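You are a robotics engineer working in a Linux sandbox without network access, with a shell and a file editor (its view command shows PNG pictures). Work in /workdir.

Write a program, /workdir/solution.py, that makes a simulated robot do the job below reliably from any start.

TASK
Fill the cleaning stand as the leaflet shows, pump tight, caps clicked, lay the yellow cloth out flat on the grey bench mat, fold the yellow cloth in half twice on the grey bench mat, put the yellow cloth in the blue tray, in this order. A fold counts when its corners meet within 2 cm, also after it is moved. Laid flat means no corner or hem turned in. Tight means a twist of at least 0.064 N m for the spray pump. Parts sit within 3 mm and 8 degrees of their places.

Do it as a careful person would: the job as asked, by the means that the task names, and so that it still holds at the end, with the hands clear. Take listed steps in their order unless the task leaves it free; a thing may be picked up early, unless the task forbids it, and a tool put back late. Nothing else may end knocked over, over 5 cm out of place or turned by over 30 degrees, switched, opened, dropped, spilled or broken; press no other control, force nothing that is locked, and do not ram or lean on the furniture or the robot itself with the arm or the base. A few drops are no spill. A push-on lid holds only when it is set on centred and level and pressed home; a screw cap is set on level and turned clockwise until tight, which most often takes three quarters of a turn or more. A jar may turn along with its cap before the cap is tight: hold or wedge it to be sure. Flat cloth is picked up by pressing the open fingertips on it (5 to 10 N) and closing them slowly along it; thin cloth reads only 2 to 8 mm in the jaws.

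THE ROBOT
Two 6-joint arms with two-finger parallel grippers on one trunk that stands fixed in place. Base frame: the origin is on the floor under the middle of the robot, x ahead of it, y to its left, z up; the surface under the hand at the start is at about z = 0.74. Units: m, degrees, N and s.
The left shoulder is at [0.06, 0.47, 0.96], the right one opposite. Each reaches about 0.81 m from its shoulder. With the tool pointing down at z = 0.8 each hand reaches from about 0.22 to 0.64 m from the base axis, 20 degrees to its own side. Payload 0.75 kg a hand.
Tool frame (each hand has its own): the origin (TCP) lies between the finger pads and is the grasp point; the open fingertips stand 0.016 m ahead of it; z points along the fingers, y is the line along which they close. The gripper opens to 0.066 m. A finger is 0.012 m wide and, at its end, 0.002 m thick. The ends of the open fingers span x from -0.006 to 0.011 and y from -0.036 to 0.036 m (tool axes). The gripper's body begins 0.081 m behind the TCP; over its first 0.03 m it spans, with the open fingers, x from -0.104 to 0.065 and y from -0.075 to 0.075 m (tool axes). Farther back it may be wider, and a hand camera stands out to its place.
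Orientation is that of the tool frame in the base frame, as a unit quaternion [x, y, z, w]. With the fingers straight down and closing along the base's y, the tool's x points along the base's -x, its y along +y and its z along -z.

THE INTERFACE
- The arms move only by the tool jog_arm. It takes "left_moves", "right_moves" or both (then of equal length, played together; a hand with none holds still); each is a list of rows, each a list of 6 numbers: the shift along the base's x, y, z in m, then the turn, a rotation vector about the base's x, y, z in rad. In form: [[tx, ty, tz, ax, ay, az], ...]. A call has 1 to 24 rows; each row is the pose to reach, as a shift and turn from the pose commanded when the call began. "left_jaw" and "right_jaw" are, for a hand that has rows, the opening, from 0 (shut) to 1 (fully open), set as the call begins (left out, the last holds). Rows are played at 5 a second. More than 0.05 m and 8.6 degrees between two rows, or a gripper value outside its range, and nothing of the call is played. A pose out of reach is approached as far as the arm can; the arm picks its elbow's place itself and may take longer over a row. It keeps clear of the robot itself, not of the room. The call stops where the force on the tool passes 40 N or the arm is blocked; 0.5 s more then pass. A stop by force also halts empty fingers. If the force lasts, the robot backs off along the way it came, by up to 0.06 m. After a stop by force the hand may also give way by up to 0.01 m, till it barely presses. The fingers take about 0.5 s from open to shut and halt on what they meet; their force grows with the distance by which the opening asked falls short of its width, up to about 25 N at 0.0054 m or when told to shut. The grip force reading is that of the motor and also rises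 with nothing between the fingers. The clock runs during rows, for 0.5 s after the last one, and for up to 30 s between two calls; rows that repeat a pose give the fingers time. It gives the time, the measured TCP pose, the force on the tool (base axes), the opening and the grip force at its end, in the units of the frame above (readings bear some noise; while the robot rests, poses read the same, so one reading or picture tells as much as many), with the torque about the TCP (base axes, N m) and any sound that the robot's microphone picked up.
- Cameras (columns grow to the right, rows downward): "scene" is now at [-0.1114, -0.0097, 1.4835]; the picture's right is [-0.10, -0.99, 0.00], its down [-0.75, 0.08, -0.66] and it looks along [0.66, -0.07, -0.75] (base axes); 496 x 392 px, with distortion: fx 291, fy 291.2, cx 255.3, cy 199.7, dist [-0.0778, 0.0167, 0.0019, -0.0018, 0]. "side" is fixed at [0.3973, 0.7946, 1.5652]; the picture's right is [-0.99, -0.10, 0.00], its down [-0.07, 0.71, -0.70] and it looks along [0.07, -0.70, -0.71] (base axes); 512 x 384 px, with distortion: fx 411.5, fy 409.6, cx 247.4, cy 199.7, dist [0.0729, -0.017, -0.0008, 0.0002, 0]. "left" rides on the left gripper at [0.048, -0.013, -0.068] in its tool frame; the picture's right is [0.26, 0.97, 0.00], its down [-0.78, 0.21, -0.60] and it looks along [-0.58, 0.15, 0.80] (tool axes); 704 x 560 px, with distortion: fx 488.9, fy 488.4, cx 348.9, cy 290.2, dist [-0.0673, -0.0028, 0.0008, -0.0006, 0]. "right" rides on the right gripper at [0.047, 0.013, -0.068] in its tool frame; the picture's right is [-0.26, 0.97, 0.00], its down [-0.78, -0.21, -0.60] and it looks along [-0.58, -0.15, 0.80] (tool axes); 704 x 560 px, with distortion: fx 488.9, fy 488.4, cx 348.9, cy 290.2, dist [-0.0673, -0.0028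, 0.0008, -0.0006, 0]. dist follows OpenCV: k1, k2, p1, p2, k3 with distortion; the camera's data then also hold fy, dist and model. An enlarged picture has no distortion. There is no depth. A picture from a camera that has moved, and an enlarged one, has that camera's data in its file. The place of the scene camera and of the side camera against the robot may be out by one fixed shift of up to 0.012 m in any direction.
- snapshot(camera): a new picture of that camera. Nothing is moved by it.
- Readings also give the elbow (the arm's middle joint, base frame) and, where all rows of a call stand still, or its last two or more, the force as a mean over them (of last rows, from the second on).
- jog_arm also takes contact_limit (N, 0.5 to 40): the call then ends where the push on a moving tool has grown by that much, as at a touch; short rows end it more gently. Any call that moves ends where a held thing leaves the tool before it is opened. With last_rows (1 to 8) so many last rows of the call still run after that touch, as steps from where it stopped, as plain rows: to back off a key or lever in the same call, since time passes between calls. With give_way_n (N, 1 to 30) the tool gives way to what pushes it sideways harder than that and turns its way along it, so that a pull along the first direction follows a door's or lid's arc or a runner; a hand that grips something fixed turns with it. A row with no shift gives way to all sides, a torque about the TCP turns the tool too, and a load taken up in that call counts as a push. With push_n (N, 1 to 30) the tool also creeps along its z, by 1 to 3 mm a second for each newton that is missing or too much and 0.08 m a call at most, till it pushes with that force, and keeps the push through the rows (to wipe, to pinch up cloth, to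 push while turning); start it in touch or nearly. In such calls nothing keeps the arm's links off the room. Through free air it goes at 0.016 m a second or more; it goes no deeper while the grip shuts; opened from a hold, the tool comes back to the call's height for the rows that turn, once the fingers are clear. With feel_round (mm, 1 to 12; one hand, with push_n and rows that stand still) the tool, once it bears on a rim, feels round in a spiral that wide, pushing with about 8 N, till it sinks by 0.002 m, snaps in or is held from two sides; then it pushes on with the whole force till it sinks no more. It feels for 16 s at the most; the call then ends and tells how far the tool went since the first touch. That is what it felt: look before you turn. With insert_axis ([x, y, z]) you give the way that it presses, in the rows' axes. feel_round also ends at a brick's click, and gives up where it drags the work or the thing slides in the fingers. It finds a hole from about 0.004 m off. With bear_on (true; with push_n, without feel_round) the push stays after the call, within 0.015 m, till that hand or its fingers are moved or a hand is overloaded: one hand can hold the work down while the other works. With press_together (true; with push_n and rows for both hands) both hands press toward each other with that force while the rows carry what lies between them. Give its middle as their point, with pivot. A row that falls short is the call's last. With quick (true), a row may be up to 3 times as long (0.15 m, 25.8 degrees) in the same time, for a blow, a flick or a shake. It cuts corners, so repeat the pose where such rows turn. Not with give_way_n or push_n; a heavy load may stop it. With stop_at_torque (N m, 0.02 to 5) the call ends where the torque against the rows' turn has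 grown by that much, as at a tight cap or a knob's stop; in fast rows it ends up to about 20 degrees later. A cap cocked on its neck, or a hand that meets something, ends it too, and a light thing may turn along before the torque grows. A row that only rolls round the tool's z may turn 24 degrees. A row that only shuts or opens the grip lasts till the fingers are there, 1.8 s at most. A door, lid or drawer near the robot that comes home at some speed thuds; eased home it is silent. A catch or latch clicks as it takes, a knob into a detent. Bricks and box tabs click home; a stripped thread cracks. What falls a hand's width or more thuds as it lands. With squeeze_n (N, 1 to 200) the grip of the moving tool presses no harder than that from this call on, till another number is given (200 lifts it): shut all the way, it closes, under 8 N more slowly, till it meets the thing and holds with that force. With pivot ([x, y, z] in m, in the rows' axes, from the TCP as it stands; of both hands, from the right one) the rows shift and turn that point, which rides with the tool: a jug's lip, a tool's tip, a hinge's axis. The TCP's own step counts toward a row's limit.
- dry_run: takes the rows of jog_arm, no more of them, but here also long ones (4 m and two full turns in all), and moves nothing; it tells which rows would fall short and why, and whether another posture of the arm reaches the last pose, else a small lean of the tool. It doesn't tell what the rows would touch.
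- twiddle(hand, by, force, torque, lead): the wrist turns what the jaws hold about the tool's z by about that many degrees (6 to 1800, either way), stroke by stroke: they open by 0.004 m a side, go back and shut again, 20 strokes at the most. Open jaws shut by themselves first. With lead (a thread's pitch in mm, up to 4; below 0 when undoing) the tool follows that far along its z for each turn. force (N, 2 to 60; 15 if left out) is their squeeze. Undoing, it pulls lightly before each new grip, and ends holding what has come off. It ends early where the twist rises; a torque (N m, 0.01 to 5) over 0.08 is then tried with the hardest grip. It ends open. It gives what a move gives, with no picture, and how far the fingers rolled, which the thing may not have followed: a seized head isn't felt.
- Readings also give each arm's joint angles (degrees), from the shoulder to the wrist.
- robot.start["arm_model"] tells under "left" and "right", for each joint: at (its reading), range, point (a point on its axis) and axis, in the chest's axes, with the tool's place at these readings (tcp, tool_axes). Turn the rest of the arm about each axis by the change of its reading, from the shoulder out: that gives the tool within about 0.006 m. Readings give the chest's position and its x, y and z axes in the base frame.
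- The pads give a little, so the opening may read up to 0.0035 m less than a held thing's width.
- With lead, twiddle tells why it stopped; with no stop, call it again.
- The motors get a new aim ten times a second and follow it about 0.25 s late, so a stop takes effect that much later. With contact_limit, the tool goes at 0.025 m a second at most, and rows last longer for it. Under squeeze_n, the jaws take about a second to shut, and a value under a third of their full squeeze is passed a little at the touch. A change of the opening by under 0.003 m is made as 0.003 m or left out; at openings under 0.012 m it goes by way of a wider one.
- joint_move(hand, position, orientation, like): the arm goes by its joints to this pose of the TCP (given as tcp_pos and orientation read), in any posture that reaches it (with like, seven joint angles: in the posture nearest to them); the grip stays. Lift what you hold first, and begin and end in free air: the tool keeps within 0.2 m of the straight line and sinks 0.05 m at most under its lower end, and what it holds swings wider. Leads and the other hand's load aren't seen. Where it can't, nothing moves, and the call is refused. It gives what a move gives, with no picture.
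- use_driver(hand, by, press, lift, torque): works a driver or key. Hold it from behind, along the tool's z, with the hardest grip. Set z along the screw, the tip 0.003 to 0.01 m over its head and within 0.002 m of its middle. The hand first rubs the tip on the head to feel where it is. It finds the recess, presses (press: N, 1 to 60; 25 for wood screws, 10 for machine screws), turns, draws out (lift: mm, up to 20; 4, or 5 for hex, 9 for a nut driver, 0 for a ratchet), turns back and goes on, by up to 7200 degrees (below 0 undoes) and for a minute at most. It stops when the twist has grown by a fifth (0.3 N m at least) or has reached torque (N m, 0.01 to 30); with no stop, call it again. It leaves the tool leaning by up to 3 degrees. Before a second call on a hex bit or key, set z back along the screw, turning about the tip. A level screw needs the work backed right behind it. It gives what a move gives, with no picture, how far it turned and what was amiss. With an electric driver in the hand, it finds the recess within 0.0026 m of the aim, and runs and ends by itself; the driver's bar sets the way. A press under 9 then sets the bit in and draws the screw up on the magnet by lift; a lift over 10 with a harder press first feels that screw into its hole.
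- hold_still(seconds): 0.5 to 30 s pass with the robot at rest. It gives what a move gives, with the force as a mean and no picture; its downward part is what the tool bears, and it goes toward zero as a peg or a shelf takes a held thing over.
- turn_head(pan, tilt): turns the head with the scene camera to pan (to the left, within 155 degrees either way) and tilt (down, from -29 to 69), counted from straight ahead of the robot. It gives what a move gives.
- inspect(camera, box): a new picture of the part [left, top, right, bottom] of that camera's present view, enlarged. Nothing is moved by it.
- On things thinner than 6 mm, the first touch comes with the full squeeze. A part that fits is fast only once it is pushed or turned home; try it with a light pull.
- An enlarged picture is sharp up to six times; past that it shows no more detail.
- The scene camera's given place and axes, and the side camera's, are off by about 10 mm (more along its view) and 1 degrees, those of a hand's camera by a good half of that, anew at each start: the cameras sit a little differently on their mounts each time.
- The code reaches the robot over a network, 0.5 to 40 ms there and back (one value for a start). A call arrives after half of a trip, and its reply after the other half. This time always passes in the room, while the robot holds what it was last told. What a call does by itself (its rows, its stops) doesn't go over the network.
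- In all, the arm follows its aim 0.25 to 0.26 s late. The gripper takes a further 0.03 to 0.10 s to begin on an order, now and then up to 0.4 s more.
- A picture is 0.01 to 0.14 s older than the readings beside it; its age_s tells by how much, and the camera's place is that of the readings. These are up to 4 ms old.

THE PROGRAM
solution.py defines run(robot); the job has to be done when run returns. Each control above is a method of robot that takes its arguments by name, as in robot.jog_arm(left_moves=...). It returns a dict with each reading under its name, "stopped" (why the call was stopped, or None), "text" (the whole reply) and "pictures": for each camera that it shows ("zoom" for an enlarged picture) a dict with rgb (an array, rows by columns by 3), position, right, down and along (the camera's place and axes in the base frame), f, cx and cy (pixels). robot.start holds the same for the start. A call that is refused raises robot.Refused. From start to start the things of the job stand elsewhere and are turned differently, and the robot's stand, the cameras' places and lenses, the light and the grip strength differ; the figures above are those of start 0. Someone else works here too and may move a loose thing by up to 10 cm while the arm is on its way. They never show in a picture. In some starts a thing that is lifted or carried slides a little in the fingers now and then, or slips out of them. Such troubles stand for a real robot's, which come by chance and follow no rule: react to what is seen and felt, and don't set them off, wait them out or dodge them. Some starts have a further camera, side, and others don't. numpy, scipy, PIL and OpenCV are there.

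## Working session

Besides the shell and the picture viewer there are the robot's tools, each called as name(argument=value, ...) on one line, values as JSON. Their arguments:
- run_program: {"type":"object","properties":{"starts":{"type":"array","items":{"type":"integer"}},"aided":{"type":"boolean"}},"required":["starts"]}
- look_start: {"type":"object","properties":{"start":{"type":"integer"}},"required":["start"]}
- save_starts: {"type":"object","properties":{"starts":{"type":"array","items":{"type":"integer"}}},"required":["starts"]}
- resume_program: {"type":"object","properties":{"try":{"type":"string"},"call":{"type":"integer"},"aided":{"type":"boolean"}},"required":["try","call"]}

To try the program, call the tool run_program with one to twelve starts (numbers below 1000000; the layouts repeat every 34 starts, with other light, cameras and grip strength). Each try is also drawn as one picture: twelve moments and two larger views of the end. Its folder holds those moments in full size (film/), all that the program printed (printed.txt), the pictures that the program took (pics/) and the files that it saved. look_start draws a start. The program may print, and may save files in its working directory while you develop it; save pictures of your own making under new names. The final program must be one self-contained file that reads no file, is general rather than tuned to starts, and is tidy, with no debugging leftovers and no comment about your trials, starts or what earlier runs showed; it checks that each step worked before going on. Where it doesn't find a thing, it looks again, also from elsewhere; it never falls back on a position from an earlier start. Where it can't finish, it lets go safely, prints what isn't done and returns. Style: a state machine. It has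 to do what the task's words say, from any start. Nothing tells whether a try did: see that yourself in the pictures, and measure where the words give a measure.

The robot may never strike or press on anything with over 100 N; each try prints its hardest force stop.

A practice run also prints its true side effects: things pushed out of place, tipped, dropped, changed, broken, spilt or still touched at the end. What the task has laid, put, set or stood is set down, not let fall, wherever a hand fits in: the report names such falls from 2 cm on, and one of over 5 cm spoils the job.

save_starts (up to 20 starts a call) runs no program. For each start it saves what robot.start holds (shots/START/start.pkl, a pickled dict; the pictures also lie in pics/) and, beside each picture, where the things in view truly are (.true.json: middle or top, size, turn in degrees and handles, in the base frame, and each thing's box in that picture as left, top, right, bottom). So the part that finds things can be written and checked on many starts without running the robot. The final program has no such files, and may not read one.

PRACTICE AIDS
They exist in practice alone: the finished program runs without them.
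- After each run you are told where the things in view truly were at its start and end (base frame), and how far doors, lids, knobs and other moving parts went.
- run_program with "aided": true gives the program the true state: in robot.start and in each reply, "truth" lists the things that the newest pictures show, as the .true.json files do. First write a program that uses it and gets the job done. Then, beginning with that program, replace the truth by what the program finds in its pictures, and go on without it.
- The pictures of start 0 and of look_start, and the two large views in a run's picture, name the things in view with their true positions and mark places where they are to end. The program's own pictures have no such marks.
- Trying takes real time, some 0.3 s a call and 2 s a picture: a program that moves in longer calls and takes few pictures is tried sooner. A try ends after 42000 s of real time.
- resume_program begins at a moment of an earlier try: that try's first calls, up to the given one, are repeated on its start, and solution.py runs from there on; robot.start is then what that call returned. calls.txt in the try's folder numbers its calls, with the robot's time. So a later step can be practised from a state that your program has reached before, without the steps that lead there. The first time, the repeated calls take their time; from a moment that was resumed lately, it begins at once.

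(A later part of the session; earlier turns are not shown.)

```bash
cd /workdir; cat parts/p85_cloth.py
```

```text
# ---------------------------------------------------------------- holding the cloth

TIP = Pose(FINGERTIP, np.eye(3))
PEEK = Pose([0.028, 0, -0.09], np.eye(3))
# How far a hand with the cloth in it may lean outward from its shoulder and sideways, the least first.
LEANS = sorted(itertools.product(np.arange(-24, 77, 4) * DEG, np.arange(-32, 33, 8) * DEG),
               key=lambda lean: np.hypot(lean[0], 1.5 * lean[1]))
SIDE = {"left": 1, "right": -1}
AHEAD, LEFT = np.eye(3)[:2]
LEAST_GAP, GOOD_GAP = 0.036, 0.06  # between the two arms


def cheapest(planner, options):
    """The plan, without its cost, for the best of the options; the planner raises Trouble where it finds none."""
    plans = []
    for option in options:
        with suppress(Trouble):
            plans.append(planner(*option))
    if not plans:
        raise Trouble("the cloth is out of reach")
    return min(plans, key=lambda plan: plan[0])[1:]


def gap_between(points, others):
    return min(cKDTree(points).query(others, distance_upper_bound=GOOD_GAP)[0].min(), GOOD_GAP)


def patch(corner, first, second):
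    """Points all over the parallelogram that two sides span from a corner."""
    shares = np.linspace(0, 1, 16)
    return (corner + shares[:, None, None] * first + shares[:, None] * second).reshape(-1, 3)


class Pinch:
    """A hold on a hem: one fingertip starts just outside it, the other one a bite inside."""

    def __init__(self, hem, inward, bite, layers=1):
        self.inward, self.bite, self.layers, self.opening = inward, bite, layers, bite + 0.008
        self.spot = at_height(hem + inward * (bite - self.opening / 2), TABLE)
        self.tool, self.yaw, self.pinned = None, 0.0, None
        self.flap, self.beside = bite, 0.0

    def tool_at(self, yaw, tilt):
        """The tool with its open fingertips on the table, the outer one lower by the cloth's thickness."""
        R = tool_down(yaw, tilt)
        R = turn(np.cross(self.closing(R), UP) * (self.layers * LAYER - 0.001) / self.opening) @ R
        return Pose(at_height(self.spot - R @ FINGERTIP, TABLE + fingertip_drop(R, self.opening)), R)

    def closing(self, R):
        """The way from the outer finger to the inner one."""
        return R[:, 1] * np.sign(R[:, 1] @ self.inward)

    def shift(self, shift):
        self.spot, self.tool = self.spot + at_height(shift, 0), self.tool.shifted(at_height(shift, 0))


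class Holder(Mover):
    """Takes hold of the cloth, carries it and lets it go."""

    def __init__(self, bench):
        super().__init__(bench)
        self.holding = []

    def look(self, layers=1):
        """The cloth's whole outline, with the hands out of the way."""
        self.park()
        rough = Outline(self.cell.view("scene"))
        view = self.cell.view("scene", rough.points, 0.04)
        self.bench.mark_cloth([view])
        return Outline(view, layers)

    def tip(self, hand):
        return self.cell.arms[hand].pose * TIP

    def arms_gap(self, poses, width):
        """How far the arms keep from each other, truly or as the robot reckons it from its readings."""
        if len(poses) < 2:
            return np.inf
        read = {hand: forward(hand, inverse(hand, poses[hand]) - self.cell.calibration.offsets(hand)) for hand in HANDS}
        return min(gap_between(*(arm_skin(hand, both[hand], width) for hand in HANDS)) for both in (poses, read))

    def closing_room(self, tool, opening):
        """How far the line along which the fingertips close keeps from the things."""
        return self.bench.room(tool.world(FINGERTIP + np.outer(np.linspace(-0.5, 0.5, 9) * opening, LEFT)), ["cloth"]).min()

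    def ways_to(self, hand, pinch, most_skew, end):
        """Costs, yaws and tool poses for a pinch, the plainest first; end is a place and a turn for the wrist to get to."""
        ways = [(abs(tilt) + abs(skew) * 45 / max(most_skew, 45), bearing(pinch.inward) + (skew + flip) * DEG, tilt * DEG)
                for skew in range(-most_skew, most_skew + 1, 15) for flip in (-90, 90) for tilt in range(-30, 46, 5)]
        for cost, yaw, tilt in sorted(ways):
            tool = pinch.tool_at(yaw, tilt)
            if (all(within_reach(hand, pose, 20 * DEG) for pose in (tool, tool * PEEK))
                    and self.closing_room(tool, pinch.opening) > 0.012):
                first = inverse(hand, tool)[5]
                last = inverse(hand, Pose(end[0], tool_down(yaw + end[1])))[5] if end else first
                if not end or abs(last) < 150 * DEG and abs(last - first) < np.pi:
                    room = self.bench.arm_room(hand, tool, pinch.opening, ["cloth"])
                    if room > 0.001 and self.bench.arm_room(hand, tool * PEEK, JAW_SPAN, ["cloth"]) > 0.008:
                        yield cost + posture_cost(hand, tool) + abs(last) / DEG / 10 + 15 * (room < 0.005), yaw, tool

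    def plan_pinches(self, pinches, most_skew, ends=None):
        """Give the pinches the best tool poses that go together; returns what they cost."""
        ways = [[(*way, arm_skin(hand, way[2], pinch.opening)) for way in itertools.islice(
            self.ways_to(hand, pinch, most_skew, ends and ends[hand]), 8 if len(pinches) == 1 else 60)]
            for hand, pinch in pinches.items()]
        best = np.inf, None
        for choice in sorted(itertools.product(*ways), key=lambda choice: sum(way[0] for way in choice)):
            cost = sum(way[0] for way in choice)
            if cost < best[0] and (len(choice) == 1 or gap_between(choice[0][3], choice[1][3]) > LEAST_GAP):
                gap = min(self.arms_gap({hand: way[2] * back for hand, way in zip(pinches, choice)}, width)
                          for back, width in ((UNTURNED, 0.045), (PEEK, JAW_SPAN)))
                cost += 1.5 * max(GOOD_GAP - gap, 0) / MM
                best = (cost, choice) if gap > LEAST_GAP and cost < best[0] else best
        if not best[1]:
            raise Trouble("the cloth is out of reach")
        for pinch, way in zip(pinches.values(), best[1]):
            pinch.yaw, pinch.tool = way[1:3]
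        return best[0]

    def held_at(self, hand, tip, R):
        """The tool with its fingertips there that leans least from R, within reach and clear of the things."""
        outward = unit(at_height(tip - SHOULDER[hand], 0))
        for out, aside in LEANS:
            pose = Pose(tip, turn(np.cross(outward, UP) * out + outward * aside) @ R) * TIP.inverse()
            roll, pitch = inverse(hand, pose)[3:5]
            if (within_reach(hand, pose, 22 * DEG) and abs(roll) < 70 * DEG and 23 * DEG < pitch < 116 * DEG
                    and self.bench.arm_room(hand, pose, 0.025, ["cloth"]) > 0.003):
                return pose
        raise Trouble(f"the {hand} hand cannot hold the cloth where it has to")

    def shifted_hold(self, hand, shift):
        """The tool with its fingertips shifted from where they are, or as near to that as the arm gets."""
        tip = self.tip(hand).shifted(shift)
        try:
            return self.held_at(hand, tip.p, tip.R)
        except Trouble:
            return pulled_in(hand, tip * TIP.inverse())

    def posed(self, pinches, tips, turning=0.0, upright=True):
        """Tool poses that have the pinched spots at these places, turned by that much; two hands lean apart."""
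        middle = np.mean(list(tips.values()), 0)
        for apart in (12, 24, 36) if upright else (0, 8, 16):
            poses = {hand: self.held_at(hand, tips[hand], turn(np.cross(unit(middle - tips[hand]), UP) * apart * DEG)
                                        @ rot_z(turning) @ (tool_down(pinch.yaw) if upright else pinch.tool.R))
                     for hand, pinch in pinches.items()}
            if self.arms_gap(poses, 0.02) > LEAST_GAP:
                return poses
        raise Trouble("the hands would come too near each other")

    def sweep(self, waypoints, step=0.03):
        """Lead the fingertips straight from one set of tool poses to the next, and check that they keep the cloth."""
        if not waypoints:
            return
        arms = self.cell.arms
        paths = {hand: [arms[hand].pose] for hand in waypoints[0]}
        for poses in waypoints:
            legs = {hand: (path[-1] * TIP, poses[hand] * TIP) for hand, path in paths.items()}
            shares = max((eased(start.offset_to(end), step) for start, end in legs.values()), key=len)
            for hand, (start, end) in legs.items():
                paths[hand] += [start.toward(end, share) * TIP.inverse() for share in shares]
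        self.cell.follow({hand: path[1:] for hand, path in paths.items()})
        note("  swept", [(hand, (arms[hand].pose.p - path[-1].p) * 1e3, arms[hand].width) for hand, path in paths.items()])
        if any(arms[hand].width < 0.0008 for hand in self.holding):
            raise Trouble("the cloth has slipped out of the fingers")

    def peek(self, pinches):
        """Go above the pinches with open fingers; returns the outline that each hand's camera sees."""
        self.park(set(HANDS) - set(pinches))
        self.travel({hand: pinch.tool * PEEK for hand, pinch in pinches.items()}, JAW_SPAN)
        return {hand: Outline(self.cell.view(hand), pinch.layers) for hand, pinch in pinches.items()}

    def take(self, pinches):
        """Press the open fingertips on the cloth, close them along it and lift it a little."""
        cell, arms = self.cell, self.cell.arms
        if min(self.closing_room(pinch.tool, pinch.opening) for pinch in pinches.values()) < 0.008:
            raise Trouble("the fingers would catch more than the cloth")
        above = {z: {hand: pinch.tool.shifted(UP * z * MM) for hand, pinch in pinches.items()} for z in (70, 35, 20, 1)}
        cell.move_both(above[70], 0.03, {hand: pinch.opening for hand, pinch in pinches.items()}, squeeze_n=200)
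        self.sweep([above[20]], 0.02)
        self.sweep([above[1]], 0.008)
        self.press_down(pinches)
        for hand, pinch in pinches.items():
            pinch.pinned = self.tip(hand).p + pinch.closing(arms[hand].pose.R) * arms[hand].width / 2
        self.holding = list(pinches)
        self.close_slowly(pinches)
        note("  pinched", [(hand, (arms[hand].pose.p - pinches[hand].tool.p) * 1e3, arms[hand].width) for hand in pinches])
        self.sweep([above[35]], 0.015)
        for hand in pinches:
            if not arms[hand].anchored:
                cell.anchor(hand, arms[hand].pose.shifted(UP * 0.015))
        probe("taken")

    def press_down(self, pinches):
        """Push harder, a few newtons at a time, till the fingertips are down and sink no more."""
        arms, pressing = self.cell.arms, list(pinches)
        for _ in range(4):
            before = {hand: arms[hand].pose.p[2] for hand in pressing}
            self.cell.play({hand: [arms[hand].aim + arms[hand].pushing(-UP * 4)] for hand in pressing})
            note("  press", [(hand, (arms[hand].pose.p - pinches[hand].tool.p) * 1e3, arms[hand].force) for hand in pressing])
            pressing = [hand for hand in pressing if arms[hand].force[2] < 12
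                        and not before[hand] - 0.0015 < arms[hand].pose.p[2] < pinches[hand].tool.p[2] + 0.002]
            if not pressing:
                break

    def close_slowly(self, pinches):
        for share in (0.65, 0.3, 0):
            self.cell.grip({hand: pinch.opening * share for hand, pinch in pinches.items()}, 1 if share else 2)

    def let_go(self, outward=np.zeros(3)):
        """Open the fingers, ease them off the held hem that way, and open them wide before they rise."""
        hands, self.holding = self.holding, []
        for wider, shift in ((0.024, outward * 0.006 + UP * 0.014), (0.022, UP * 0.055)):
            self.cell.grip({hand: self.cell.arms[hand].width + wider for hand in hands}, 2, squeeze_n=200)
            self.sweep([{hand: self.shifted_hold(hand, shift) for hand in hands}], 0.02)

    def put_down(self):
        """Lower whatever is held of the cloth, and let go of it."""
        hands, self.holding = [hand for hand in self.holding if self.cell.arms[hand].width > 0.0008], []
        if hands:
            self.sweep([{hand: self.shifted_hold(hand, UP * (TABLE + 0.03 - self.tip(hand).p[2])) for hand in hands}])
            self.holding = hands
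            self.let_go()


# ---------------------------------------------------------------- spreading the cloth

BITE, BESIDE = 0.035, 0.016
HANGING, HALF_HEM = CLOTH_SIDE - BITE, 0.13
# The way of a single held corner, from the work place: high enough for the cloth to hang free, then down to its near left.
TRAIL = np.array([[0.15, 0, 0.42], [0.24, -0.12, 0.4], [0.18, -0.05, 0.27], [0.035, 0.125, 0.014]])


def turning_to_square(left, right):
    """How far two corners have to be turned to lie side by side."""
    return wrap(np.pi / 2 - bearing(left.place - right.place))


def laying_line(start, end, hanging):
    """Distances along the table and heights through which a hanging cloth is laid down taut, with a drag at first."""
    slack = max(start - end - hanging - 0.02, 0)
    return [(start, hanging + 0.002), (start - 0.028, hanging - 0.01), (start - slack - 0.06, hanging - 0.04),
            (end + 0.06, 0.06), (end, 0.014)]


class Spreader(Holder):
    """Gets the cloth flat by hanging it from two corners, or by drawing one corner out."""

    def __init__(self, bench):
        super().__init__(bench)
        self.chance = np.random.default_rng(0)
        self.area_when_hung, self.last_held, self.setbacks = 0.0, [], 0

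    def near_edge(self):
        """How near to the robot the cloth may lie on the mat."""
        return max(self.bench.mat_point(0.008, 0)[0], PLATFORM_EDGE[0] + 0.085)

    def crowding(self, points):
        """How much the things crowd a cloth that covers these points."""
        return sum(max(0, 1 - thing.distance(points + UP * 0.01).min() / 0.04) ** 2 for thing in self.bench.others())

    def work_place(self):
        """The middle of the near hem, for a cloth that lies clear of the things and near to both hands."""
        square = patch(-LEFT * CLOTH_SIDE / 2, AHEAD * CLOTH_SIDE, LEFT * CLOTH_SIDE)
        near, tray = self.near_edge(), self.bench.things["tray"].pose.p
        places = [np.array([near + x, tray[1] + y, TABLE]) for x in (0, 0.01) for y in np.arange(0.24, 0.42, 0.005)]
        return min(places, key=lambda place: self.crowding(square + place) + abs(place[1]) - place[0])

    def choices(self, outline, place, stuck):
        """The corners and pairs of corners by which to take the cloth, each with its worth."""
        def trust(corner):
            spent = self.setbacks and any(length(at_height(corner.place - spot, 0)) < 0.07 for spot in self.last_held)
            return (0.1 + 0.9 * corner.quality) * (0.35 if spent else 1)

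        options = [(0.001, (Corner(outline.points, outline.shown, index),)) for index in range(0, len(outline.points), 20)]
        for corner in outline.corners:
            pull = at_height(place + LEFT * 0.13 - corner.place, 0)
< truncated lines 277-321 >
...he work place; a stuck cloth is hung and turned on the way."""
        goal, far = place + TRAIL[-1], place + TRAIL[1] if stuck else corner.place
        turning = wrap(bearing(far - goal) - bearing(corner.inward))
        turning = wrap(2 * turning + np.pi) / 2 if stuck else np.clip(turning, -70 * DEG, 70 * DEG)
        pinches = {hand: Pinch(corner.place, corner.inward, self.chance.uniform(0.02, 0.03) if stuck else 0.044)}
        cost, spot = self.plan_pinches(pinches, 15 if stuck else 90, {hand: (goal, turning)}), pinches[hand].spot
        if stuck:
            stations = zip([(spot + place + TRAIL[0]) / 2, *(place + TRAIL)], (0, 0.5, 1, 1, 1))
        else:
            rise = 0.03 + 0.12 * ramp(unit(goal - spot) @ corner.inward, 0, 0.7)
            stations = [(spot + (goal - spot) * share + UP * z, share) for share, z in ((0.2, rise), (0.6, rise), (1, 0))]
        return cost, pinches, [self.posed(pinches, {hand: tip}, turning * share) for tip, share in stations]

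    def plan_hang(self, place, *pair):
        """Both hands lift a corner each, and bring them side by side over the work place."""
        turning, along = turning_to_square(*pair), unit(pair[0].place - pair[1].place)
        if abs(turning) > 125 * DEG:
            raise Trouble("the arms would cross")
        pinches = {}
        for hand, corner in zip(HANDS, pair):
            hem = corner.edges[np.argmax(corner.edges @ along * -SIDE[hand])]
            inward = np.cross(hem, UP) * np.sign(np.cross(hem, UP) @ corner.inward)
            pinches[hand] = Pinch(corner.place + (corner.inward @ hem) * hem * BESIDE * 1.4, inward, BITE)
        self.plan_pinches(pinches, 90, {hand: (place + LEFT * SIDE[hand] * 0.135, turning) for hand in HANDS})
        start, gap = (pinches["left"].spot + pinches["right"].spot) / 2, length(pinches["left"].spot - pinches["right"].spot)
        waypoints = []
        for share, z in ((0, 0.12), (0.3, 0.2), (0.65, 0.27), (1, HANGING + 0.055)):
            middle, half = start + (place + AHEAD * 0.15 - start) * share + UP * z, (gap + (0.19 - gap) * share) / 2
            tips = {hand: middle + rot_z(turning * share) @ along * SIDE[hand] * half for hand in HANDS}
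            waypoints.append(self.posed(pinches, tips, turning * share))
        self.plan_lay(pinches, place, HALF_HEM, turning)
        return pinches, waypoints

    def level_with(self, pinches, place, half, turning, ahead, z):
        """Tool poses for a hem that hangs square to the work place."""
        return self.posed(pinches, {hand: place + [ahead, SIDE[hand] * half, z] for hand in HANDS}, turning)

    def plan_lay(self, pinches, place, half, turning):
        """The way on which the hanging cloth is laid down toward the robot, from as far ahead as there is room."""
        hem = np.outer(np.linspace(-1, 1, 16) * CLOTH_SIDE / 2, LEFT) + place + UP * 0.01
        for ahead in np.arange(0.36, 0.265, -0.01):
            if self.bench.room(hem + AHEAD * ahead, ["cloth", "tray"]).min() > 0.008:
                spots = [(ahead, HANGING + 0.03)] + laying_line(ahead, min(BITE, ahead - 0.28), HANGING)
                try:
                    return [self.level_with(pinches, place, half, turning, *spot) for spot in spots]
                except Trouble:
                    continue
        raise Trouble("there is no room to lay the cloth out")

    def half_gap(self):
        return length(self.tip("left").p - self.tip("right").p) / 2

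    def pull_taut(self, pinches, place, turning):
        """Take the hands apart till the cloth holds them back; returns whether it did within one side's length."""
        lags = []
        for half in np.arange(0.103, CLOTH_SIDE / 2 + 0.005, 0.007):
            self.sweep([self.level_with(pinches, place, half, turning, 0.15, HANGING + 0.055)])
            lags.append(half - self.half_gap())
            note("  stretch", half * 2e3, self.half_gap() * 2e3)
            if lags[-1] > min(min(lags) + 0.003, 0.006):
                return True
        return False

    def lay_out(self, pinches, place, turning):
        """Pull the held hem taut and lay the cloth down; corners that prove to be opposite are not laid side by side."""
        taut = self.pull_taut(pinches, place, turning)
        probe("hang")
        if not taut:
            self.cell.grip({"left": 0.04}, 2)
            self.holding = ["right"]
            self.park(["left"])
            self.sweep([self.posed({"right": pinches["right"]}, {"right": tip}, turning) for tip in place + TRAIL])
            return
        try:
            waypoints = self.plan_lay(pinches, place, self.half_gap() - 0.001, turning)
        except Trouble:
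            waypoints = self.plan_lay(pinches, place, HALF_HEM, turning)
        note("  lay from", (waypoints[0]["left"] * TIP).p[0] - place[0])
        self.sweep(waypoints[:1], 0.025)
        self.cell.grip(dict.fromkeys(HANDS, 0), 3)
        self.sweep(waypoints[1:], 0.015)
        probe("laid")


# ---------------------------------------------------------------- folding the cloth and putting it away

FLAP_LOSS = {1: 0.002, 2: 0.004}  # by how much the hem lands short of where it was pinched, for so many layers
# The second fold takes more length from the outer layer than from the inner one. The first fold is made a little askew,
# with its upper layer that far ahead and aside, so that both ends of the strip share the difference.
LEAD, LEAD_ASIDE = 0.007, 0.004
# How far off the lying side may be at each sighting, and the stations after it: how far short of the goal, and above it.
LANDING = ((0.07, [(0.125, 0.09)]), (0.025, [(0.08, 0.05), (0.05, 0.02), (0.028, 0.005)]), (0.014, [(0.012, 0), (0, 0)]))
STACK_BITE = 0.052


def folding_way(ends, layers):
    """The way in which the held side goes to meet these ends: to the right for the first fold, ahead for the second."""
    return np.cross(UP, unit(ends[1] - ends[0])) * (-1 if layers == 1 else 1)


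class Folder(Spreader):
    """Folds the flat cloth corner to corner, and lays the folded cloth in the tray."""

    def __init__(self, bench):
        super().__init__(bench)
        self.open_sides = [-LEFT, AHEAD]

    def near_pinches(self, quad, layers, ends=None):
        """Pinches for both hands by the corners of the quad's near side."""
        along = unit(quad[1] - quad[0])
        pinches = {hand: Pinch(corner + along * SIDE[hand] * BESIDE, np.cross(UP, along), BITE, layers)
                   for hand, corner in zip(HANDS, quad)}
        self.plan_pinches(pinches, 15, ends)
        return pinches

    def strip_places(self):
        """The corners of strips that the first fold may leave, pointing ahead, the handiest first."""
        places, near = [], self.near_edge()
        for y, skew in itertools.product(np.arange(-0.15, 0.05, 0.01), np.arange(-24, 1, 6) * DEG):
            ahead, left = heading(skew) * CLOTH_SIDE, heading(skew + np.pi / 2) * CLOTH_SIDE / 2
            corner = np.array([near + left[0] / 2, y, TABLE]) - left / 2
            cost = self.crowding(patch(corner - 0.25 * left, ahead, 1.3 * left)) + 4 * abs(y + 0.06) + 0.8 * abs(skew)
            places.append((cost, corner + np.array([left, 0 * left, ahead, ahead + left])))
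        return [quad for _, quad in sorted(places, key=lambda place: place[0])]

    def half_lay(self, pinches, ends, turning):
        """The way on which a hanging cloth is laid down sideways to its middle, beginning with its hem at these ends."""
        along, half = unit(ends[1] - ends[0]), length(pinches["left"].spot - pinches["right"].spot) / 2
        line = ((-0.045, HANGING + 0.045), (-0.045, HANGING + 0.002), (-0.017, HANGING - 0.01), (0.045, HANGING - 0.04),
                (0.15, 0.118))
        return [self.posed(pinches, {hand: ends.mean(0) + np.cross(UP, along) * back + UP * z - along * SIDE[hand] * half * 0.99
                                     for hand in HANDS}, turning) for back, z in line]

    def plan_first_fold(self, quad):
        """Pinches on the near hem, the way on which the far half is then laid down sideways, and where it ends."""
        for strip in self.strip_places()[:16]:
            ends, along = strip[1:3], unit(strip[2] - strip[1])
            turning = wrap(bearing(along) - bearing(quad[1] - quad[0]))
            with suppress(Trouble):
                self.plan_second_fold(strip)
                pinches = self.near_pinches(quad, 1, {hand: (end, turning) for hand, end in zip(HANDS, ends)})
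                spots = np.array([pinch.spot for pinch in pinches.values()])
                half, above = (spots[0] - spots[1]) / 2, ends.mean(0) - np.cross(UP, along) * 0.045
                rise = [spots.mean(0) + AHEAD * x + UP * z for x, z in ((0.04, 0.13), (0.11, HANGING + 0.03))]
                stations = [(middle, 0) for middle in rise] + [
                    (at_height(rise[1] + (above - rise[1]) * share, TABLE + HANGING + 0.045), share) for share in (1 / 3, 2 / 3)]
                waypoints = [self.posed(pinches, {hand: middle + rot_z(turning * share) @ half * SIDE[hand] * 0.99
                                                  for hand in HANDS}, turning * share) for middle, share in stations]
                return pinches, waypoints + self.half_lay(pinches, ends, turning), ends
        raise Trouble("there is no room to fold the cloth")

    def plan_second_fold(self, quad):
        """Pinches on the strip's near end, the way on which they draw it nearer, and where its far end then is."""
        pinches = self.near_pinches(quad, 2)
        spots, ahead = np.mean([pinch.spot for pinch in pinches.values()], 0), unit(quad[2:].mean(0) - quad[:2].mean(0))
        shift = ahead * min(0.01, self.near_edge() + 0.01 - spots[0])
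        landed, lifted = (self.posed(pinches, {hand: pinch.spot + shift + ahead * x + UP * z for hand, pinch in pinches.items()},
                                     upright=False) for x, z in ((0.18, 0.02), (0, 0.12)))
        return pinches, [lifted], quad[[3, 2]] + shift - ahead * 0.075

    def sight_corner(self, outline, pinch, place, inward):
        """The corner that a pinch belongs to, as the hand's camera sees it; the pinch is moved along with it."""
        (seen,), hems = square_corners([outline], place[None], [inward], 0.025, 0.05)
        note("  corner", hems, (seen - place) * 1e3)
        if hems < 2:
            raise Trouble("the cloth is not where it was")
        pinch.shift(seen - place)
        return seen

    def sight_ends(self, ends, reach, layers):
        """Where the ends of the side that lies on the table are, as far as the cameras see them."""
        along, way, outlines = unit(ends[1] - ends[0]), folding_way(ends, layers), []
        for view in [self.cell.view("scene", ends, 0.08)] + [self.cell.view(hand) for hand in HANDS]:
            with suppress(Trouble):
                outlines.append(Outline(view, layers))
        seen, hems = square_corners(outlines, ends, [unit(along * side - way) for side in (1, -1)], reach, 0.04)
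        note("  ends", hems, (seen - ends)[:, :2] * 1e3)
        probe("ends", seen)
        return seen

    def take_corners(self, quad, pinches):
        """Take the near side, and note how far from its corners each hand holds it; returns the side's length."""
        along, inward = unit(quad[1] - quad[0]), pinches["left"].inward
        corners = [self.sight_corner(near, pinches[hand], corner, unit(inward + along * SIDE[hand]))
                   for (hand, near), corner in zip(self.peek(pinches).items(), quad)]
        probe("corners", corners)
        self.take(pinches)
        for pinch, corner in zip(pinches.values(), corners):
            pinch.flap, pinch.beside = (pinch.pinned - corner) @ inward, (pinch.pinned - corner) @ along
        note("  flaps", {h: (p.flap * 1e3, p.beside * 1e3, self.cell.arms[h].width * 1e3) for h, p in pinches.items()})
        return length(corners[1] - corners[0])

    def short_of(self, pinches, ends, back, rise):
        """Tool poses that far short of those from which the held corners drop onto the ends, and that much higher."""
        layers, along = pinches["left"].layers, unit(ends[1] - ends[0])
        way, tips = folding_way(ends, layers), {}
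        for (hand, pinch), end in zip(pinches.items(), ends):
            lead = (along * LEAD + way * SIDE[hand] * LEAD_ASIDE) * (layers == 1)
            tip = end + lead + along * pinch.beside - way * (pinch.flap - FLAP_LOSS[layers] + back)
            tips[hand] = at_height(tip, TABLE + 0.021 + 2 * layers * LAYER + rise)
        turning = wrap(bearing(np.cross(UP, along)) - bearing(pinches["left"].inward))
        return self.posed(pinches, tips, turning, upright=layers == 1)

    def fold(self, quad, pinches, waypoints, ends):
        """Take the near side along the waypoints, then draw it over the lying half till the corners meet."""
        layers = pinches["left"].layers
        note("  FOLD", layers, ends)
        width = self.take_corners(quad, pinches)
        self.sweep(waypoints[:-4], 0.025)
        self.sweep(waypoints[-4:], 0.015)
        for reach, stations in LANDING:
            ends = self.sight_ends(ends, reach, layers)
            if layers == 2:
                ends[0] = ends[1] + unit(ends[0] - ends[1]) * width
            self.sweep([self.short_of(pinches, ends, *station) for station in stations], 0.013)
        probe("folded", (pinches, ends))
        self.open_sides[layers - 1] = folding_way(ends, layers)
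        self.let_go(self.open_sides[layers - 1])
        probe("released")

    def stow(self, outline):
        """Lift the folded cloth by its four corners and lay it down along the tray's diagonal."""
        quad, tray = outline.quad(), self.bench.things["tray"].pose
        corner = quad[(quad @ sum(self.open_sides)).argmax()]
        inward, diagonal = unit(quad.mean(0) - corner), 2 * length(quad.mean(0) - corner)
        way = max((tray.R @ heading(angle * DEG) for angle in range(45, 360, 90)), key=lambda way: -way @ inward)
        turning = wrap(bearing(-way) - bearing(inward))
        pinch = Pinch(corner, inward, STACK_BITE, 4)
        pinches, hanging = {"right": pinch}, diagonal - STACK_BITE
        self.plan_pinches(pinches, 15, {"right": (tray.p, turning)})
        waypoints = [self.posed(pinches, {"right": pinch.spot + inward * 0.03 + UP * (hanging + 0.05)})]
        line = [(0.125, hanging + 0.04)] + laying_line(0.125, STACK_BITE - 0.01 - diagonal / 2, hanging)
        waypoints += [self.posed(pinches, {"right": tray.p - way * back + UP * (z + 0.016)}, turning) for back, z in line]
        self.sight_corner(self.peek(pinches)["right"], pinch, corner, inward)
        self.take(pinches)
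        self.sweep(waypoints[:1], 0.015)
        probe("stack up")
        self.sweep(waypoints[1:2], 0.02)
        self.sweep(waypoints[2:], 0.012)
        probe("stack down")
        self.let_go(way)
        probe("released")
        self.open_sides = [rot_z(turning) @ side for side in self.open_sides]
```

```bash
cd /workdir; sed -n 270,325p parts/p85_cloth.py; cat parts/p80_outline.py
```

```text
        def trust(corner):
            spent = self.setbacks and any(length(at_height(corner.place - spot, 0)) < 0.07 for spot in self.last_held)
            return (0.1 + 0.9 * corner.quality) * (0.35 if spent else 1)

        options = [(0.001, (Corner(outline.points, outline.shown, index),)) for index in range(0, len(outline.points), 20)]
        for corner in outline.corners:
            pull = at_height(place + LEFT * 0.13 - corner.place, 0)
            gain = ramp(length(pull), 0.03, 0.1) * (1 - 0.5 * unit(pull) @ corner.inward) / 1.5
            options.append((trust(corner) * (1 + corner.sharpness if stuck else 0.25 * gain + 0.02), (corner,)))
        for pair in itertools.permutations(outline.corners, 2):
            if 0.12 < length(pair[0].place - pair[1].place) < 0.33:
                run = min(outline.run_between(*pair), outline.run_between(*pair[::-1]))
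                ease = 1 - 0.15 * abs(turning_to_square(*pair)) - (pair[0].place[0] + pair[1].place[0]) / 2 + place[0]
                options.append((trust(pair[0]) * trust(pair[1]) * ease * (0.1 + np.exp(-((run - CLOTH_SIDE) / 0.07) ** 2)), pair))
        return options

    def open_up(self, outline, boldness):
        """Do the likeliest thing to get the cloth flat; with more boldness, unlikelier things get their turn.

        Corners by which the cloth has hung in vain are trusted less; a cloth that stays small is stuck in itself.
        """
        self.setbacks = self.setbacks + 1 if outline.area < 1.06 * self.area_when_hung else 0
        stuck = self.setbacks > 0 and outline.area / CLOTH_SIDE ** 2 < (0.62 if self.setbacks < 3 else 0.88)
        self.area_when_hung = 0.0
        place = self.work_place()
        options = [(worth * np.exp(boldness * self.chance.normal()), corners)
                   for worth, corners in self.choices(outline, place, stuck)]
        for worth, corners in sorted(options, key=lambda option: -option[0]):
            try:
                pinches, waypoints = (self.plan_hang(place, *corners) if len(corners) == 2 else
                                      cheapest(self.plan_drag, [(hand, place, *corners, stuck) for hand in HANDS]))
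            except Trouble:
                continue
            note("  ACTION", worth, [(c.place[:2], c.quality) for c in corners], "stuck", stuck)
            for (hand, near), corner in zip(self.peek(pinches).items(), corners):
                tip = corner.place + corner.inward * 0.006
                seen = near.height_on_ray(outline.view.pose.p, tip)
                if seen is None:
                    raise Trouble("the cloth is not where it was")
                pinches[hand].shift(seen - tip)
            self.take(pinches)
            self.sweep(waypoints)
            if len(corners) == 2:
                self.lay_out(pinches, place, turning_to_square(*corners))
                self.area_when_hung = outline.area * (len(self.holding) == 2)
            self.last_held = [self.tip(hand).p - AHEAD * BITE for hand in self.holding]
            self.let_go(-AHEAD)
            return
        raise Trouble("no corner of the cloth is within reach")

    def plan_drag(self, hand, place, corner, stuck):
        """One hand draws a corner to the near left of the work place; a stuck cloth is hung and turned on the way."""
        goal, far = place + TRAIL[-1], place + TRAIL[1] if stuck else corner.place
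        turning = wrap(bearing(far - goal) - bearing(corner.inward))
        turning = wrap(2 * turning + np.pi) / 2 if stuck else np.clip(turning, -70 * DEG, 70 * DEG)
        pinches = {hand: Pinch(corner.place, corner.inward, self.chance.uniform(0.02, 0.03) if stuck else 0.044)}
# ---------------------------------------------------------------- seeing the cloth

CLOTH_SIDE, LAYER = 0.30, 0.004
HEM_FOOT, LAYER_RISE = 0.002, 0.0058  # the height of the lowest hem's lower edge, and what each layer adds to the top
OUTLINE_STEP = 0.002


def cloth_mask(view):
    """The pixels of the largest yellow patch."""
    redness, blueness, bright = np.moveaxis(tones(view), -1, 0)
    yellow = (blueness < -0.4) & (redness > -0.15) & (redness < 0.1 - 0.22 * blueness) & (bright > -1.8)
    yellow = cv2.morphologyEx(yellow.astype(np.uint8), cv2.MORPH_OPEN, np.ones((3, 3)))
    count, labels, stats, _ = cv2.connectedComponentsWithStats(yellow)
    if count < 2 or stats[1:, cv2.CC_STAT_AREA].max() < 300:
        raise Trouble("the cloth is not in sight")
    return ndimage.binary_fill_holes(labels == 1 + stats[1:, cv2.CC_STAT_AREA].argmax())


class Corner:
    """A corner of the cloth's outline: where it is, the ways along its two edges, and how like a sewn corner it is."""

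    def __init__(self, points, shown, index):
        self.index, self.place = index, points[index]
        near, far = (points.take(index + np.array([steps, -steps]), 0, mode="wrap") for steps in (5, 22))
        self.edges = unit(far - near)
        self.inward = unit(np.cross(UP, self.edges[0] - self.edges[1]))
        tip_angle, angle = angle_between(*(near - self.place)), angle_between(*(far - self.place))
        self.quality = ramp(tip_angle, 140 * DEG, 100 * DEG) * ramp(angle, 135 * DEG, 100 * DEG)
        self.sharpness = ramp(angle, 80 * DEG, 50 * DEG)
        self.quality *= shown.take(index + np.arange(-10, 11), mode="wrap").all()


class Outline:
    """The cloth's outline, anticlockwise, as one picture shows it if the cloth lies so many layers high."""

    def __init__(self, view, layers=1):
        self.view, self.mask = view, cloth_mask(view)
        contours = cv2.findContours(self.mask.astype(np.uint8), cv2.RETR_EXTERNAL, cv2.CHAIN_APPROX_NONE)[0]
        pixels = ndimage.gaussian_filter1d(max(contours, key=len)[:, 0].astype(float), 1.2, 0, mode="wrap")
        foot = view.on_level(pixels, TABLE + HEM_FOOT)
        pixels, foot = (own[::int(np.sign(area_of(foot)))] for own in (pixels, foot))
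        slope = (outward_normals(foot, 6) * (foot - view.pose.p)).sum(1) / (view.pose.p[2] - TABLE)
        points = view.on_level(pixels, TABLE + HEM_FOOT + ramp(slope, -0.1, 0.1) * (layers * LAYER_RISE - HEM_FOOT))
        run = np.r_[0, np.cumsum(length(np.diff(points[:, :2], axis=0)))]
        self.points = np.array([np.interp(np.arange(0, run[-1], OUTLINE_STEP), run, axis) for axis in points.T]).T
        self.shown = view.shows(view.project(self.points), 3)
        self.points[:, 2] = TABLE + layers * LAYER
        self.layers, self.area, self.normals = layers, area_of(self.points), outward_normals(self.points, 3)
        bend = sum(self.bends(steps) for steps in (4, 8, 14)) / 3
        peaks = np.flatnonzero((bend == ndimage.maximum_filter1d(bend, 25, mode="wrap")) & (bend > 35 * DEG))
        self.corners = [Corner(self.points, self.shown, index) for index in peaks]

    def bends(self, steps):
        """How far the outline turns left at each point, taken over so many steps either way."""
        before, after = self.points - np.roll(self.points, steps, 0), np.roll(self.points, -steps, 0) - self.points
        return np.arctan2(np.cross(before, after)[:, 2], (before * after).sum(1))

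    def run_between(self, first, second):
        """The length of the outline from one corner on to the other."""
        return (second.index - first.index) % len(self.points) * OUTLINE_STEP

    def quad(self):
        """The four outermost points: near left, near right, far right, far left."""
        skew = cv2.minAreaRect(self.points[:, :2].astype(np.float32))[2]
        skew = ((skew + 45) % 90 - 45) * DEG
        return np.array([self.points[(self.points @ heading(skew + way * DEG)).argmax()] for way in (135, 225, 315, 45)])

    def hem_offset(self, corner, outward, along, reach, extent):
        """How far outside a corner its outermost hem runs, and how far along that way it first shows; or None."""
        off, run = (self.points - corner) @ outward, (self.points - corner) @ along
        on_hem = self.shown & (self.normals @ outward > 0.85) & (np.abs(off) < reach) & (-reach < run) & (run < extent)
        first = run[on_hem].min(initial=extent)
        on_hem &= run < first + 0.01 + 0.01 * self.layers
        return (np.quantile(off[on_hem], 0.8), max(first, 0)) if on_hem.sum() >= 4 else None

    def height_on_ray(self, eye, point):
        """Where the ray from another eye to a point of the table first meets this picture's cloth, from below; or None."""
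        ray = point + np.outer(np.arange(0, 0.07, 0.002), (eye - point) / (eye - point)[2])
        pixels = self.view.project(ray)
        meets = self.view.pick(self.mask, pixels) & self.view.shows(pixels)
        return ray[meets.argmax()] if meets.any() else None


def corner_near(outlines, place, inward, reach, least_quality=0.15):
    """Where the outlines have a corner that opens that way, within reach of the place; or None."""
    found = [corner.place for outline in outlines for corner in outline.corners
             if corner.quality > least_quality and length(corner.place - place) < reach and corner.inward @ inward > 0.8]
    return np.mean(found, 0) if found else None


def square_corners(outlines, guesses, inwards, reach, extent):
    """Square corners where the outlines show their hems, and how many hems do; hidden corners go along with the others."""
    own = np.eye(len(guesses))
    ties = np.kron(np.r_[0.01 * own, 0.12 * np.diff(own, axis=0)], np.eye(2))
    corners, hems = guesses, []
    for span in (reach, min(reach, 0.012)):
        hems = []
        for k, outline, side in itertools.product(range(len(own)), outlines, (-1, 1)):
            outward, along = rot_z(side * 135 * DEG) @ inwards[k], rot_z(side * 45 * DEG) @ inwards[k]
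            hem = outline.hem_offset(corners[k], outward, along, span, extent + span - 0.012)
            if hem:
                hems.append(np.r_[np.kron(own[k], outward[:2]), hem[0]] / (1 + hem[1] / 0.02))
        rows = np.array([*np.pad(ties, [(0, 0), (0, 1)]), *hems])
        shifts = np.linalg.lstsq(rows[:, :-1], rows[:, -1], rcond=None)[0]
        corners = corners + np.pad(shifts.reshape(-1, 2), [(0, 0), (0, 1)])
    return corners, len(hems)


def sides_of(quad):
    """The lengths of the near, right, far and left side."""
    return length(np.roll(quad, -1, 0) - quad)


def area_of(points):
    """The area inside a closed line; below zero where it runs clockwise."""
    return np.cross(points, np.roll(points, -1, 0))[:, 2].sum() / 2


def outward_normals(points, steps):
    return unit(np.cross(np.roll(points, -steps, 0) - np.roll(points, steps, 0), UP))
```

```bash
cd /workdir; cat parts/p90_job.py; cat dev/e9.py dev/e_probe.py dev/e_common.py
```

```text
# ---------------------------------------------------------------- the state machine

STEPS = [("mount", "spray bottle"), ("mount", "spray pump"), ("tighten", "spray pump"), ("mount", "blue cap"),
         ("click", "blue cap"), ("mount", "dust brush"), ("mount", "swab tube"), ("mount", "green cap"),
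         ("click", "green cap"), ("mount", "dust blower")]
CLOTH_STEPS = ["lay the cloth out flat", "fold the cloth", "fold the cloth again", "put the cloth in the tray"]
MOST_TRIES = {"survey": 3, "mount": 11, "tighten": 14, "click": 3, "spread": 24, "fold": 10, "stow": 5, "recover": 40}


def folds_shown(outline):
    """How many neat folds the cloth has by its outline, or None if it has no neat shape."""
    quad = outline.quad()
    sides, fill = sides_of(quad), outline.area / area_of(quad)
    note("  SHAPE", sides * 1e3, length(quad[:2] - quad[2:]) * 1e3, "fill %.3f area %.3f" % (fill, outline.area / 0.09),
         [round(c.quality, 1) for c in outline.corners])
    short, long = sides[::2], sides[1::2]
    square = all(corner_near([outline], point, unit(quad.mean(0) - point), 0.012, 0.5) is not None for point in quad)
    if square and outline.area > 0.93 * CLOTH_SIDE ** 2 and sides.min() > 0.281 and sides.max() < 0.32:
        return 0
    if fill > 0.9 and long.min() > 0.27 and long.max() < 0.325 and short.min() > 0.12 and short.max() < 0.175:
        return 1
    if fill > 0.88 and sides.min() > 0.115 and sides.max() < 0.185:
        return 2
    return None


class Job:
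    """Each state does one thing, checks it and returns the next state; any trouble leads to recover."""

    def __init__(self, robot):
        self.cell = Cell(robot)
        self.bench = Bench(self.cell)
        self.fitter, self.folder = Fitter(self.bench), Folder(self.bench)
        self.tries, self.fastened = Counter(), set()
        self.name, self.transfer, self.outline = None, None, None
        self.searches, self.folds_made, self.cloth_done = 0, 0, 0
        self.resume = self.survey

    def run(self):
        state = self.survey
        while state:
            try:
                note("STATE", state.__name__, self.name)
                state = state()
            except Trouble as trouble:
                note(f"Trouble in {state.__name__}: {trouble}.")
                state = self.recover if self.may_try("recover") else self.finish

    def may_try(self, action, name=None):
        self.tries[action, name] += 1
        return self.tries[action, name] <= MOST_TRIES[action]

    def is_done(self, action, name):
        return name in (self.bench.mounted if action == "mount" else self.fastened)

    def survey(self):
        if not self.may_try("survey"):
            return self.finish
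        for hand in HANDS:
            self.cell.anchor(hand, PARKED[hand])
        self.bench.survey()
        probe("survey")
        self.resume = self.choose
        return self.choose

    def choose(self):
        """The first step at the stand that is still to be done and may still be tried."""
        self.fastened &= self.bench.mounted
        for action, name in STEPS:
            ready = self.bench.has_seat(name) if action == "mount" else name in self.bench.mounted
            if ready and not self.is_done(action, name) and self.may_try(action, name):
                self.name = name
                return {"mount": self.fetch, "tighten": self.tighten, "click": self.click}[action]
        return self.review_stand

    def review_stand(self):
        """Go on to the cloth if, with the hands out of the way, all that was mounted still shows in its place."""
        mounted = set(self.bench.mounted)
        self.fitter.park()
        self.bench.refresh()
        if self.bench.mounted == mounted:
            self.resume = self.judge_cloth
        return self.resume

    def fetch(self):
        """Pick the part up; if that hand cannot mount it so, put it where it can be taken better."""
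        fitter, bench = self.fitter, self.bench
        if self.name not in bench.things or self.tries["mount", self.name] % 4 == 0:
            return self.search
        self.transfer, direct = fitter.plan(self.name)
        between = self.transfer.place.tool * self.transfer.grip.held
        fitter.pick(self.transfer)
        if direct:
            return self.mount
        fitter.set_down(self.transfer.place.tool, between)
        return self.choose

    def search(self):
        """Look for a missing part with the hands' cameras, over another stretch of the mat each time."""
        self.fitter.park()
        self.bench.forget(self.name)
        self.searches += 1
        self.bench.refresh(self.bench.look_round(self.bench.mat_point(0.26, (0.65, 0.2, 0.45, 0.1)[self.searches % 4])))
        if self.name not in self.bench.things:
            raise Trouble(f"the {self.name} is not in sight")
        return self.choose

    def mount(self):
        fitter, name = self.fitter, self.name
        fitter.carry(self.transfer.place.tool.shifted(UP * (entry_of(name) + 0.025)))
        seat = fitter.insert(fitter.sight_seat, entry_of(name))
        fitter.let_go(self.transfer.grip.opening(0.009))
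        fitter.check_mount(name, seat)
        probe("mounted", name)
        if name.endswith("cap") and "snap" in self.cell.heard:
            self.fastened.add(name)
        return self.choose

    def tighten(self):
        fitter = self.fitter
        stuck, down = fitter.tighten(), fitter.screwed_down()
        note("  screwed", stuck, down * 1e3)
        probe("mounted", self.name)
        if stuck and down > THREAD_TRAVEL:
            self.fastened.add(self.name)
        elif stuck:
            fitter.stuck = 1.0
        return self.choose

    def click(self):
        fitter, name = self.fitter, self.name
        clicked = fitter.press_home(name)
        fitter.check_mount(name, self.bench.seat(name))
        probe("mounted", name)
        if clicked:
            self.fastened.add(name)
        return self.choose

    def judge_cloth(self):
        """Look how far the cloth has got; only folds that were made from the flat count."""
        self.outline = self.folder.look(2 ** self.folds_made)
        probe("judge")
        folds = folds_shown(self.outline)
        overhangs = not cell_values(self.bench.mat, self.outline.points + AHEAD * 0.012).all()
        if folds is None or folds > self.folds_made or folds == 0 and overhangs and self.tries["spread", None] < 10:
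            self.cloth_done = self.folds_made = 0
            return self.spread if self.may_try("spread") else self.finish
        self.cloth_done = folds + 1
        if folds < 2:
            return self.fold if self.may_try("fold") else self.finish
        if np.abs(self.bench.things["tray"].pose.local(self.outline.points)[:, :2]).max() < 0.107:
            self.cloth_done = len(CLOTH_STEPS)
            return self.finish
        return self.stow if self.may_try("stow") else self.finish

    def spread(self):
        if self.bench.things["tray"].distance(self.outline.points).min() < 0.02:
            self.bench.find_again("tray")
        self.folder.open_up(self.outline, boldness=min(0.15 * (self.tries["spread", None] - 1), 1.0))
        return self.judge_cloth

    def fold(self):
        """Make the next fold; a cloth that lies where it cannot be folded is laid out anew."""
        folder, quad = self.folder, self.outline.quad()
        try:
            plan = (folder.plan_first_fold if self.cloth_done == 1 else folder.plan_second_fold)(quad)
        except Trouble as trouble:
            note("  no plan", trouble)
            return self.spread
        self.folds_made = self.cloth_done
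        folder.fold(quad, *plan)
        return self.judge_cloth

    def stow(self):
        self.bench.find_again("tray")
        self.folder.stow(self.outline)
        return self.judge_cloth

    def let_go_safely(self):
        self.folder.put_down()
        if self.fitter.load:
            self.fitter.put_back()
        for hand in HANDS:
            self.fitter.withdraw(hand)

    def recover(self):
        """Empty the hands, take them out of the way, and look where things are now."""
        self.let_go_safely()
        if self.resume == self.choose:
            self.bench.refresh()
        return self.resume

    def finish(self):
        try:
            self.let_go_safely()
        except Trouble as trouble:
            note(f"The hands are not clear: {trouble}.")
        left = [f"{action} the {name}" for action, name in STEPS if not self.is_done(action, name)]
        left += CLOTH_STEPS[self.cloth_done:]
        note("Not done: " + ", ".join(left) + "." if left else "The job is done.")


def run(robot):
    Job(robot).run()
exec(open('/workdir/dev/e_common.py').read())
exec(open('/workdir/dev/e_probe.py').read())
def exp(robot):
    global JOB
    JOB=Job(robot)
    may=JOB.may_try; JOB.may_try=lambda a,n=None: may(a,n) and (TAP.t<650 or a in('fold','stow') and TAP.t<800)
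    JOB.run()
def cloth_truth(tag):
    t=TAP.truth.get('yellow cloth')
    if not t: return
    C=np.array(t['own_corners']); D=length(C[:,None]-C[None])
    note('  TRUE',tag,'open',t['lies_open'],'top',t['top_z'],(C*1e3).ravel().round().astype(int),'d01 12 23 30 02 13',(D[[0,1,2,3,0,1],[1,2,3,0,2,3]]*1e3).round().astype(int))
def probe(tag,name=None):
    c,b=JOB.cell,JOB.bench
    if tag=='survey':
        v=c.calibration.values; pickle.dump(v,open('cal.pkl','wb')); save(b)
        note('  found',[(n[-6:],((t.point(t.shape.height/2)-TAP.truth[n]['centre'])*1e3).round(1).tolist()) for n,t in b.things.items() if n in TAP.truth and n in PARTS],'missing',set(PARTS)-set(b.things))
    elif tag=='twist':
        T=TAP.last['left_wrist_torque']; a=c.arms['left']; lag=(a.aim-a.q)[5]/DEG
        c.view('scene',b.things['spray bottle'].point(0.06),0.07); p,bo=TAP.truth.get('spray pump'),TAP.truth.get('spray bottle')
        if p and bo: note('  TRUE twist Tz',T[2],'lag %.2f'%lag,'pump',p['yaw'],'bottle',bo['yaw'],'rel',(p['yaw']-bo['yaw']+180)%360-180,'z',p['centre'][2],bo['centre'][2],'tilt',p['tilt'],bo['tilt'])
    elif tag=='mounted':
        save(b)
        if TAP.truth: note('  TRUE',name,tru(name),tru(MOUNTS[name][0]))
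    else:
        F=JOB.folder; ev=dict(tag=tag,n=TAP.n,folds=JOB.folds_made,tips={h:(F.tip(h).p,F.tip(h).R) for h in HANDS},w={h:a.width for h,a in c.arms.items()})
        if tag=='folded': ev.update(ends=name[1],flap={h:(p.flap,p.beside) for h,p in name[0].items()})
        elif name is not None: ev['data']=np.array(name)
        if tag=='judge': save(b)
        elif tag=='released':
            for h in HANDS:
                if length(c.arms[h].pose.p-PARKED[h].p)>0.05: c.view(h)
        elif tag in ('folded','stack up','stack down','hang') and TAP.truth:
            tips=[a.pose.p for h,a in c.arms.items() if h in F.holding]
            pts=np.array(tips+[np.array(p) for p in TAP.truth['yellow cloth']['own_corners']]+[at_height(p,TABLE) for p in tips])
            c.view('scene',pts,0.05)
        t=TAP.truth.get('yellow cloth') if TAP.truth else None
        if t: ev['C']=np.array(t['own_corners'])
        if tag in ('judge','laid','hang','stack up','stack down'): cloth_truth(tag)
        pickle.dump(ev,open('events.pkl','ab'))
import os
S=int(os.getcwd().split('start')[-1])
def rep(c,h,tag='',goal=None):
    a=c.arms[h]; m=(goal or a.pose).offset_to(a.pose)
    note(tag,'p',a.pose.p*1e3,'err',m[:3]*1e3,m[3:]/DEG,'lag',(a.aim-a.q)/DEG,'F',TAP.last.get(h+'_contact_force'),'T',TAP.last.get(h+'_wrist_torque'),'w',a.width)
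def begin(robot):
    c=Cell(robot); b=Bench(c)
    for h in HANDS: c.anchor(h,PARKED[h])
    b.survey(); v=c.calibration.values
    note('cal',v[:6]/DEG,v[6:9]/MM,v[12:18]/DEG,v[18:21]/MM,v[24:27]/MM,v[27:]/DEG)
    pickle.dump(v,open('cal.pkl','wb')); save(b)
    for n,t in b.things.items():
        if n in robot.truth and n in PARTS: note('found',n,(t.point(t.shape.height/2)-robot.truth[n]['centre'])*1e3)
    note('missing',set(PARTS)-set(b.things))
    return c,b
def save(b):
    os.makedirs('state',exist_ok=True)
    pickle.dump(dict(things={n:(t.pose.p,t.pose.R) for n,t in b.things.items()},mounted=b.mounted,mat=b.mat,heap=b.heap,cal=b.cell.calibration.values),open('state/%04d.pkl'%TAP.n,'wb'))
def shape_of(n): return PARTS[n].shape if n in PARTS else FIXTURES[n][0] if n in FIXTURES else POST if n=='post' else LEAFLET
def restore(b,f):
    d=pickle.load(open(f,'rb')); b.things={n:Thing(shape_of(n),Pose(*v)) for n,v in d['things'].items()}; b.mounted=d['mounted']; b.mat=d['mat']; b.heap=d['heap']
    if b.cell: b.cell.calibration.values[:]=d['cal']
def tru(n):
    t=TAP.truth.get(n); return t and (t['centre'],t['tilt'],t['yaw'],t['foot_top_z'])
```

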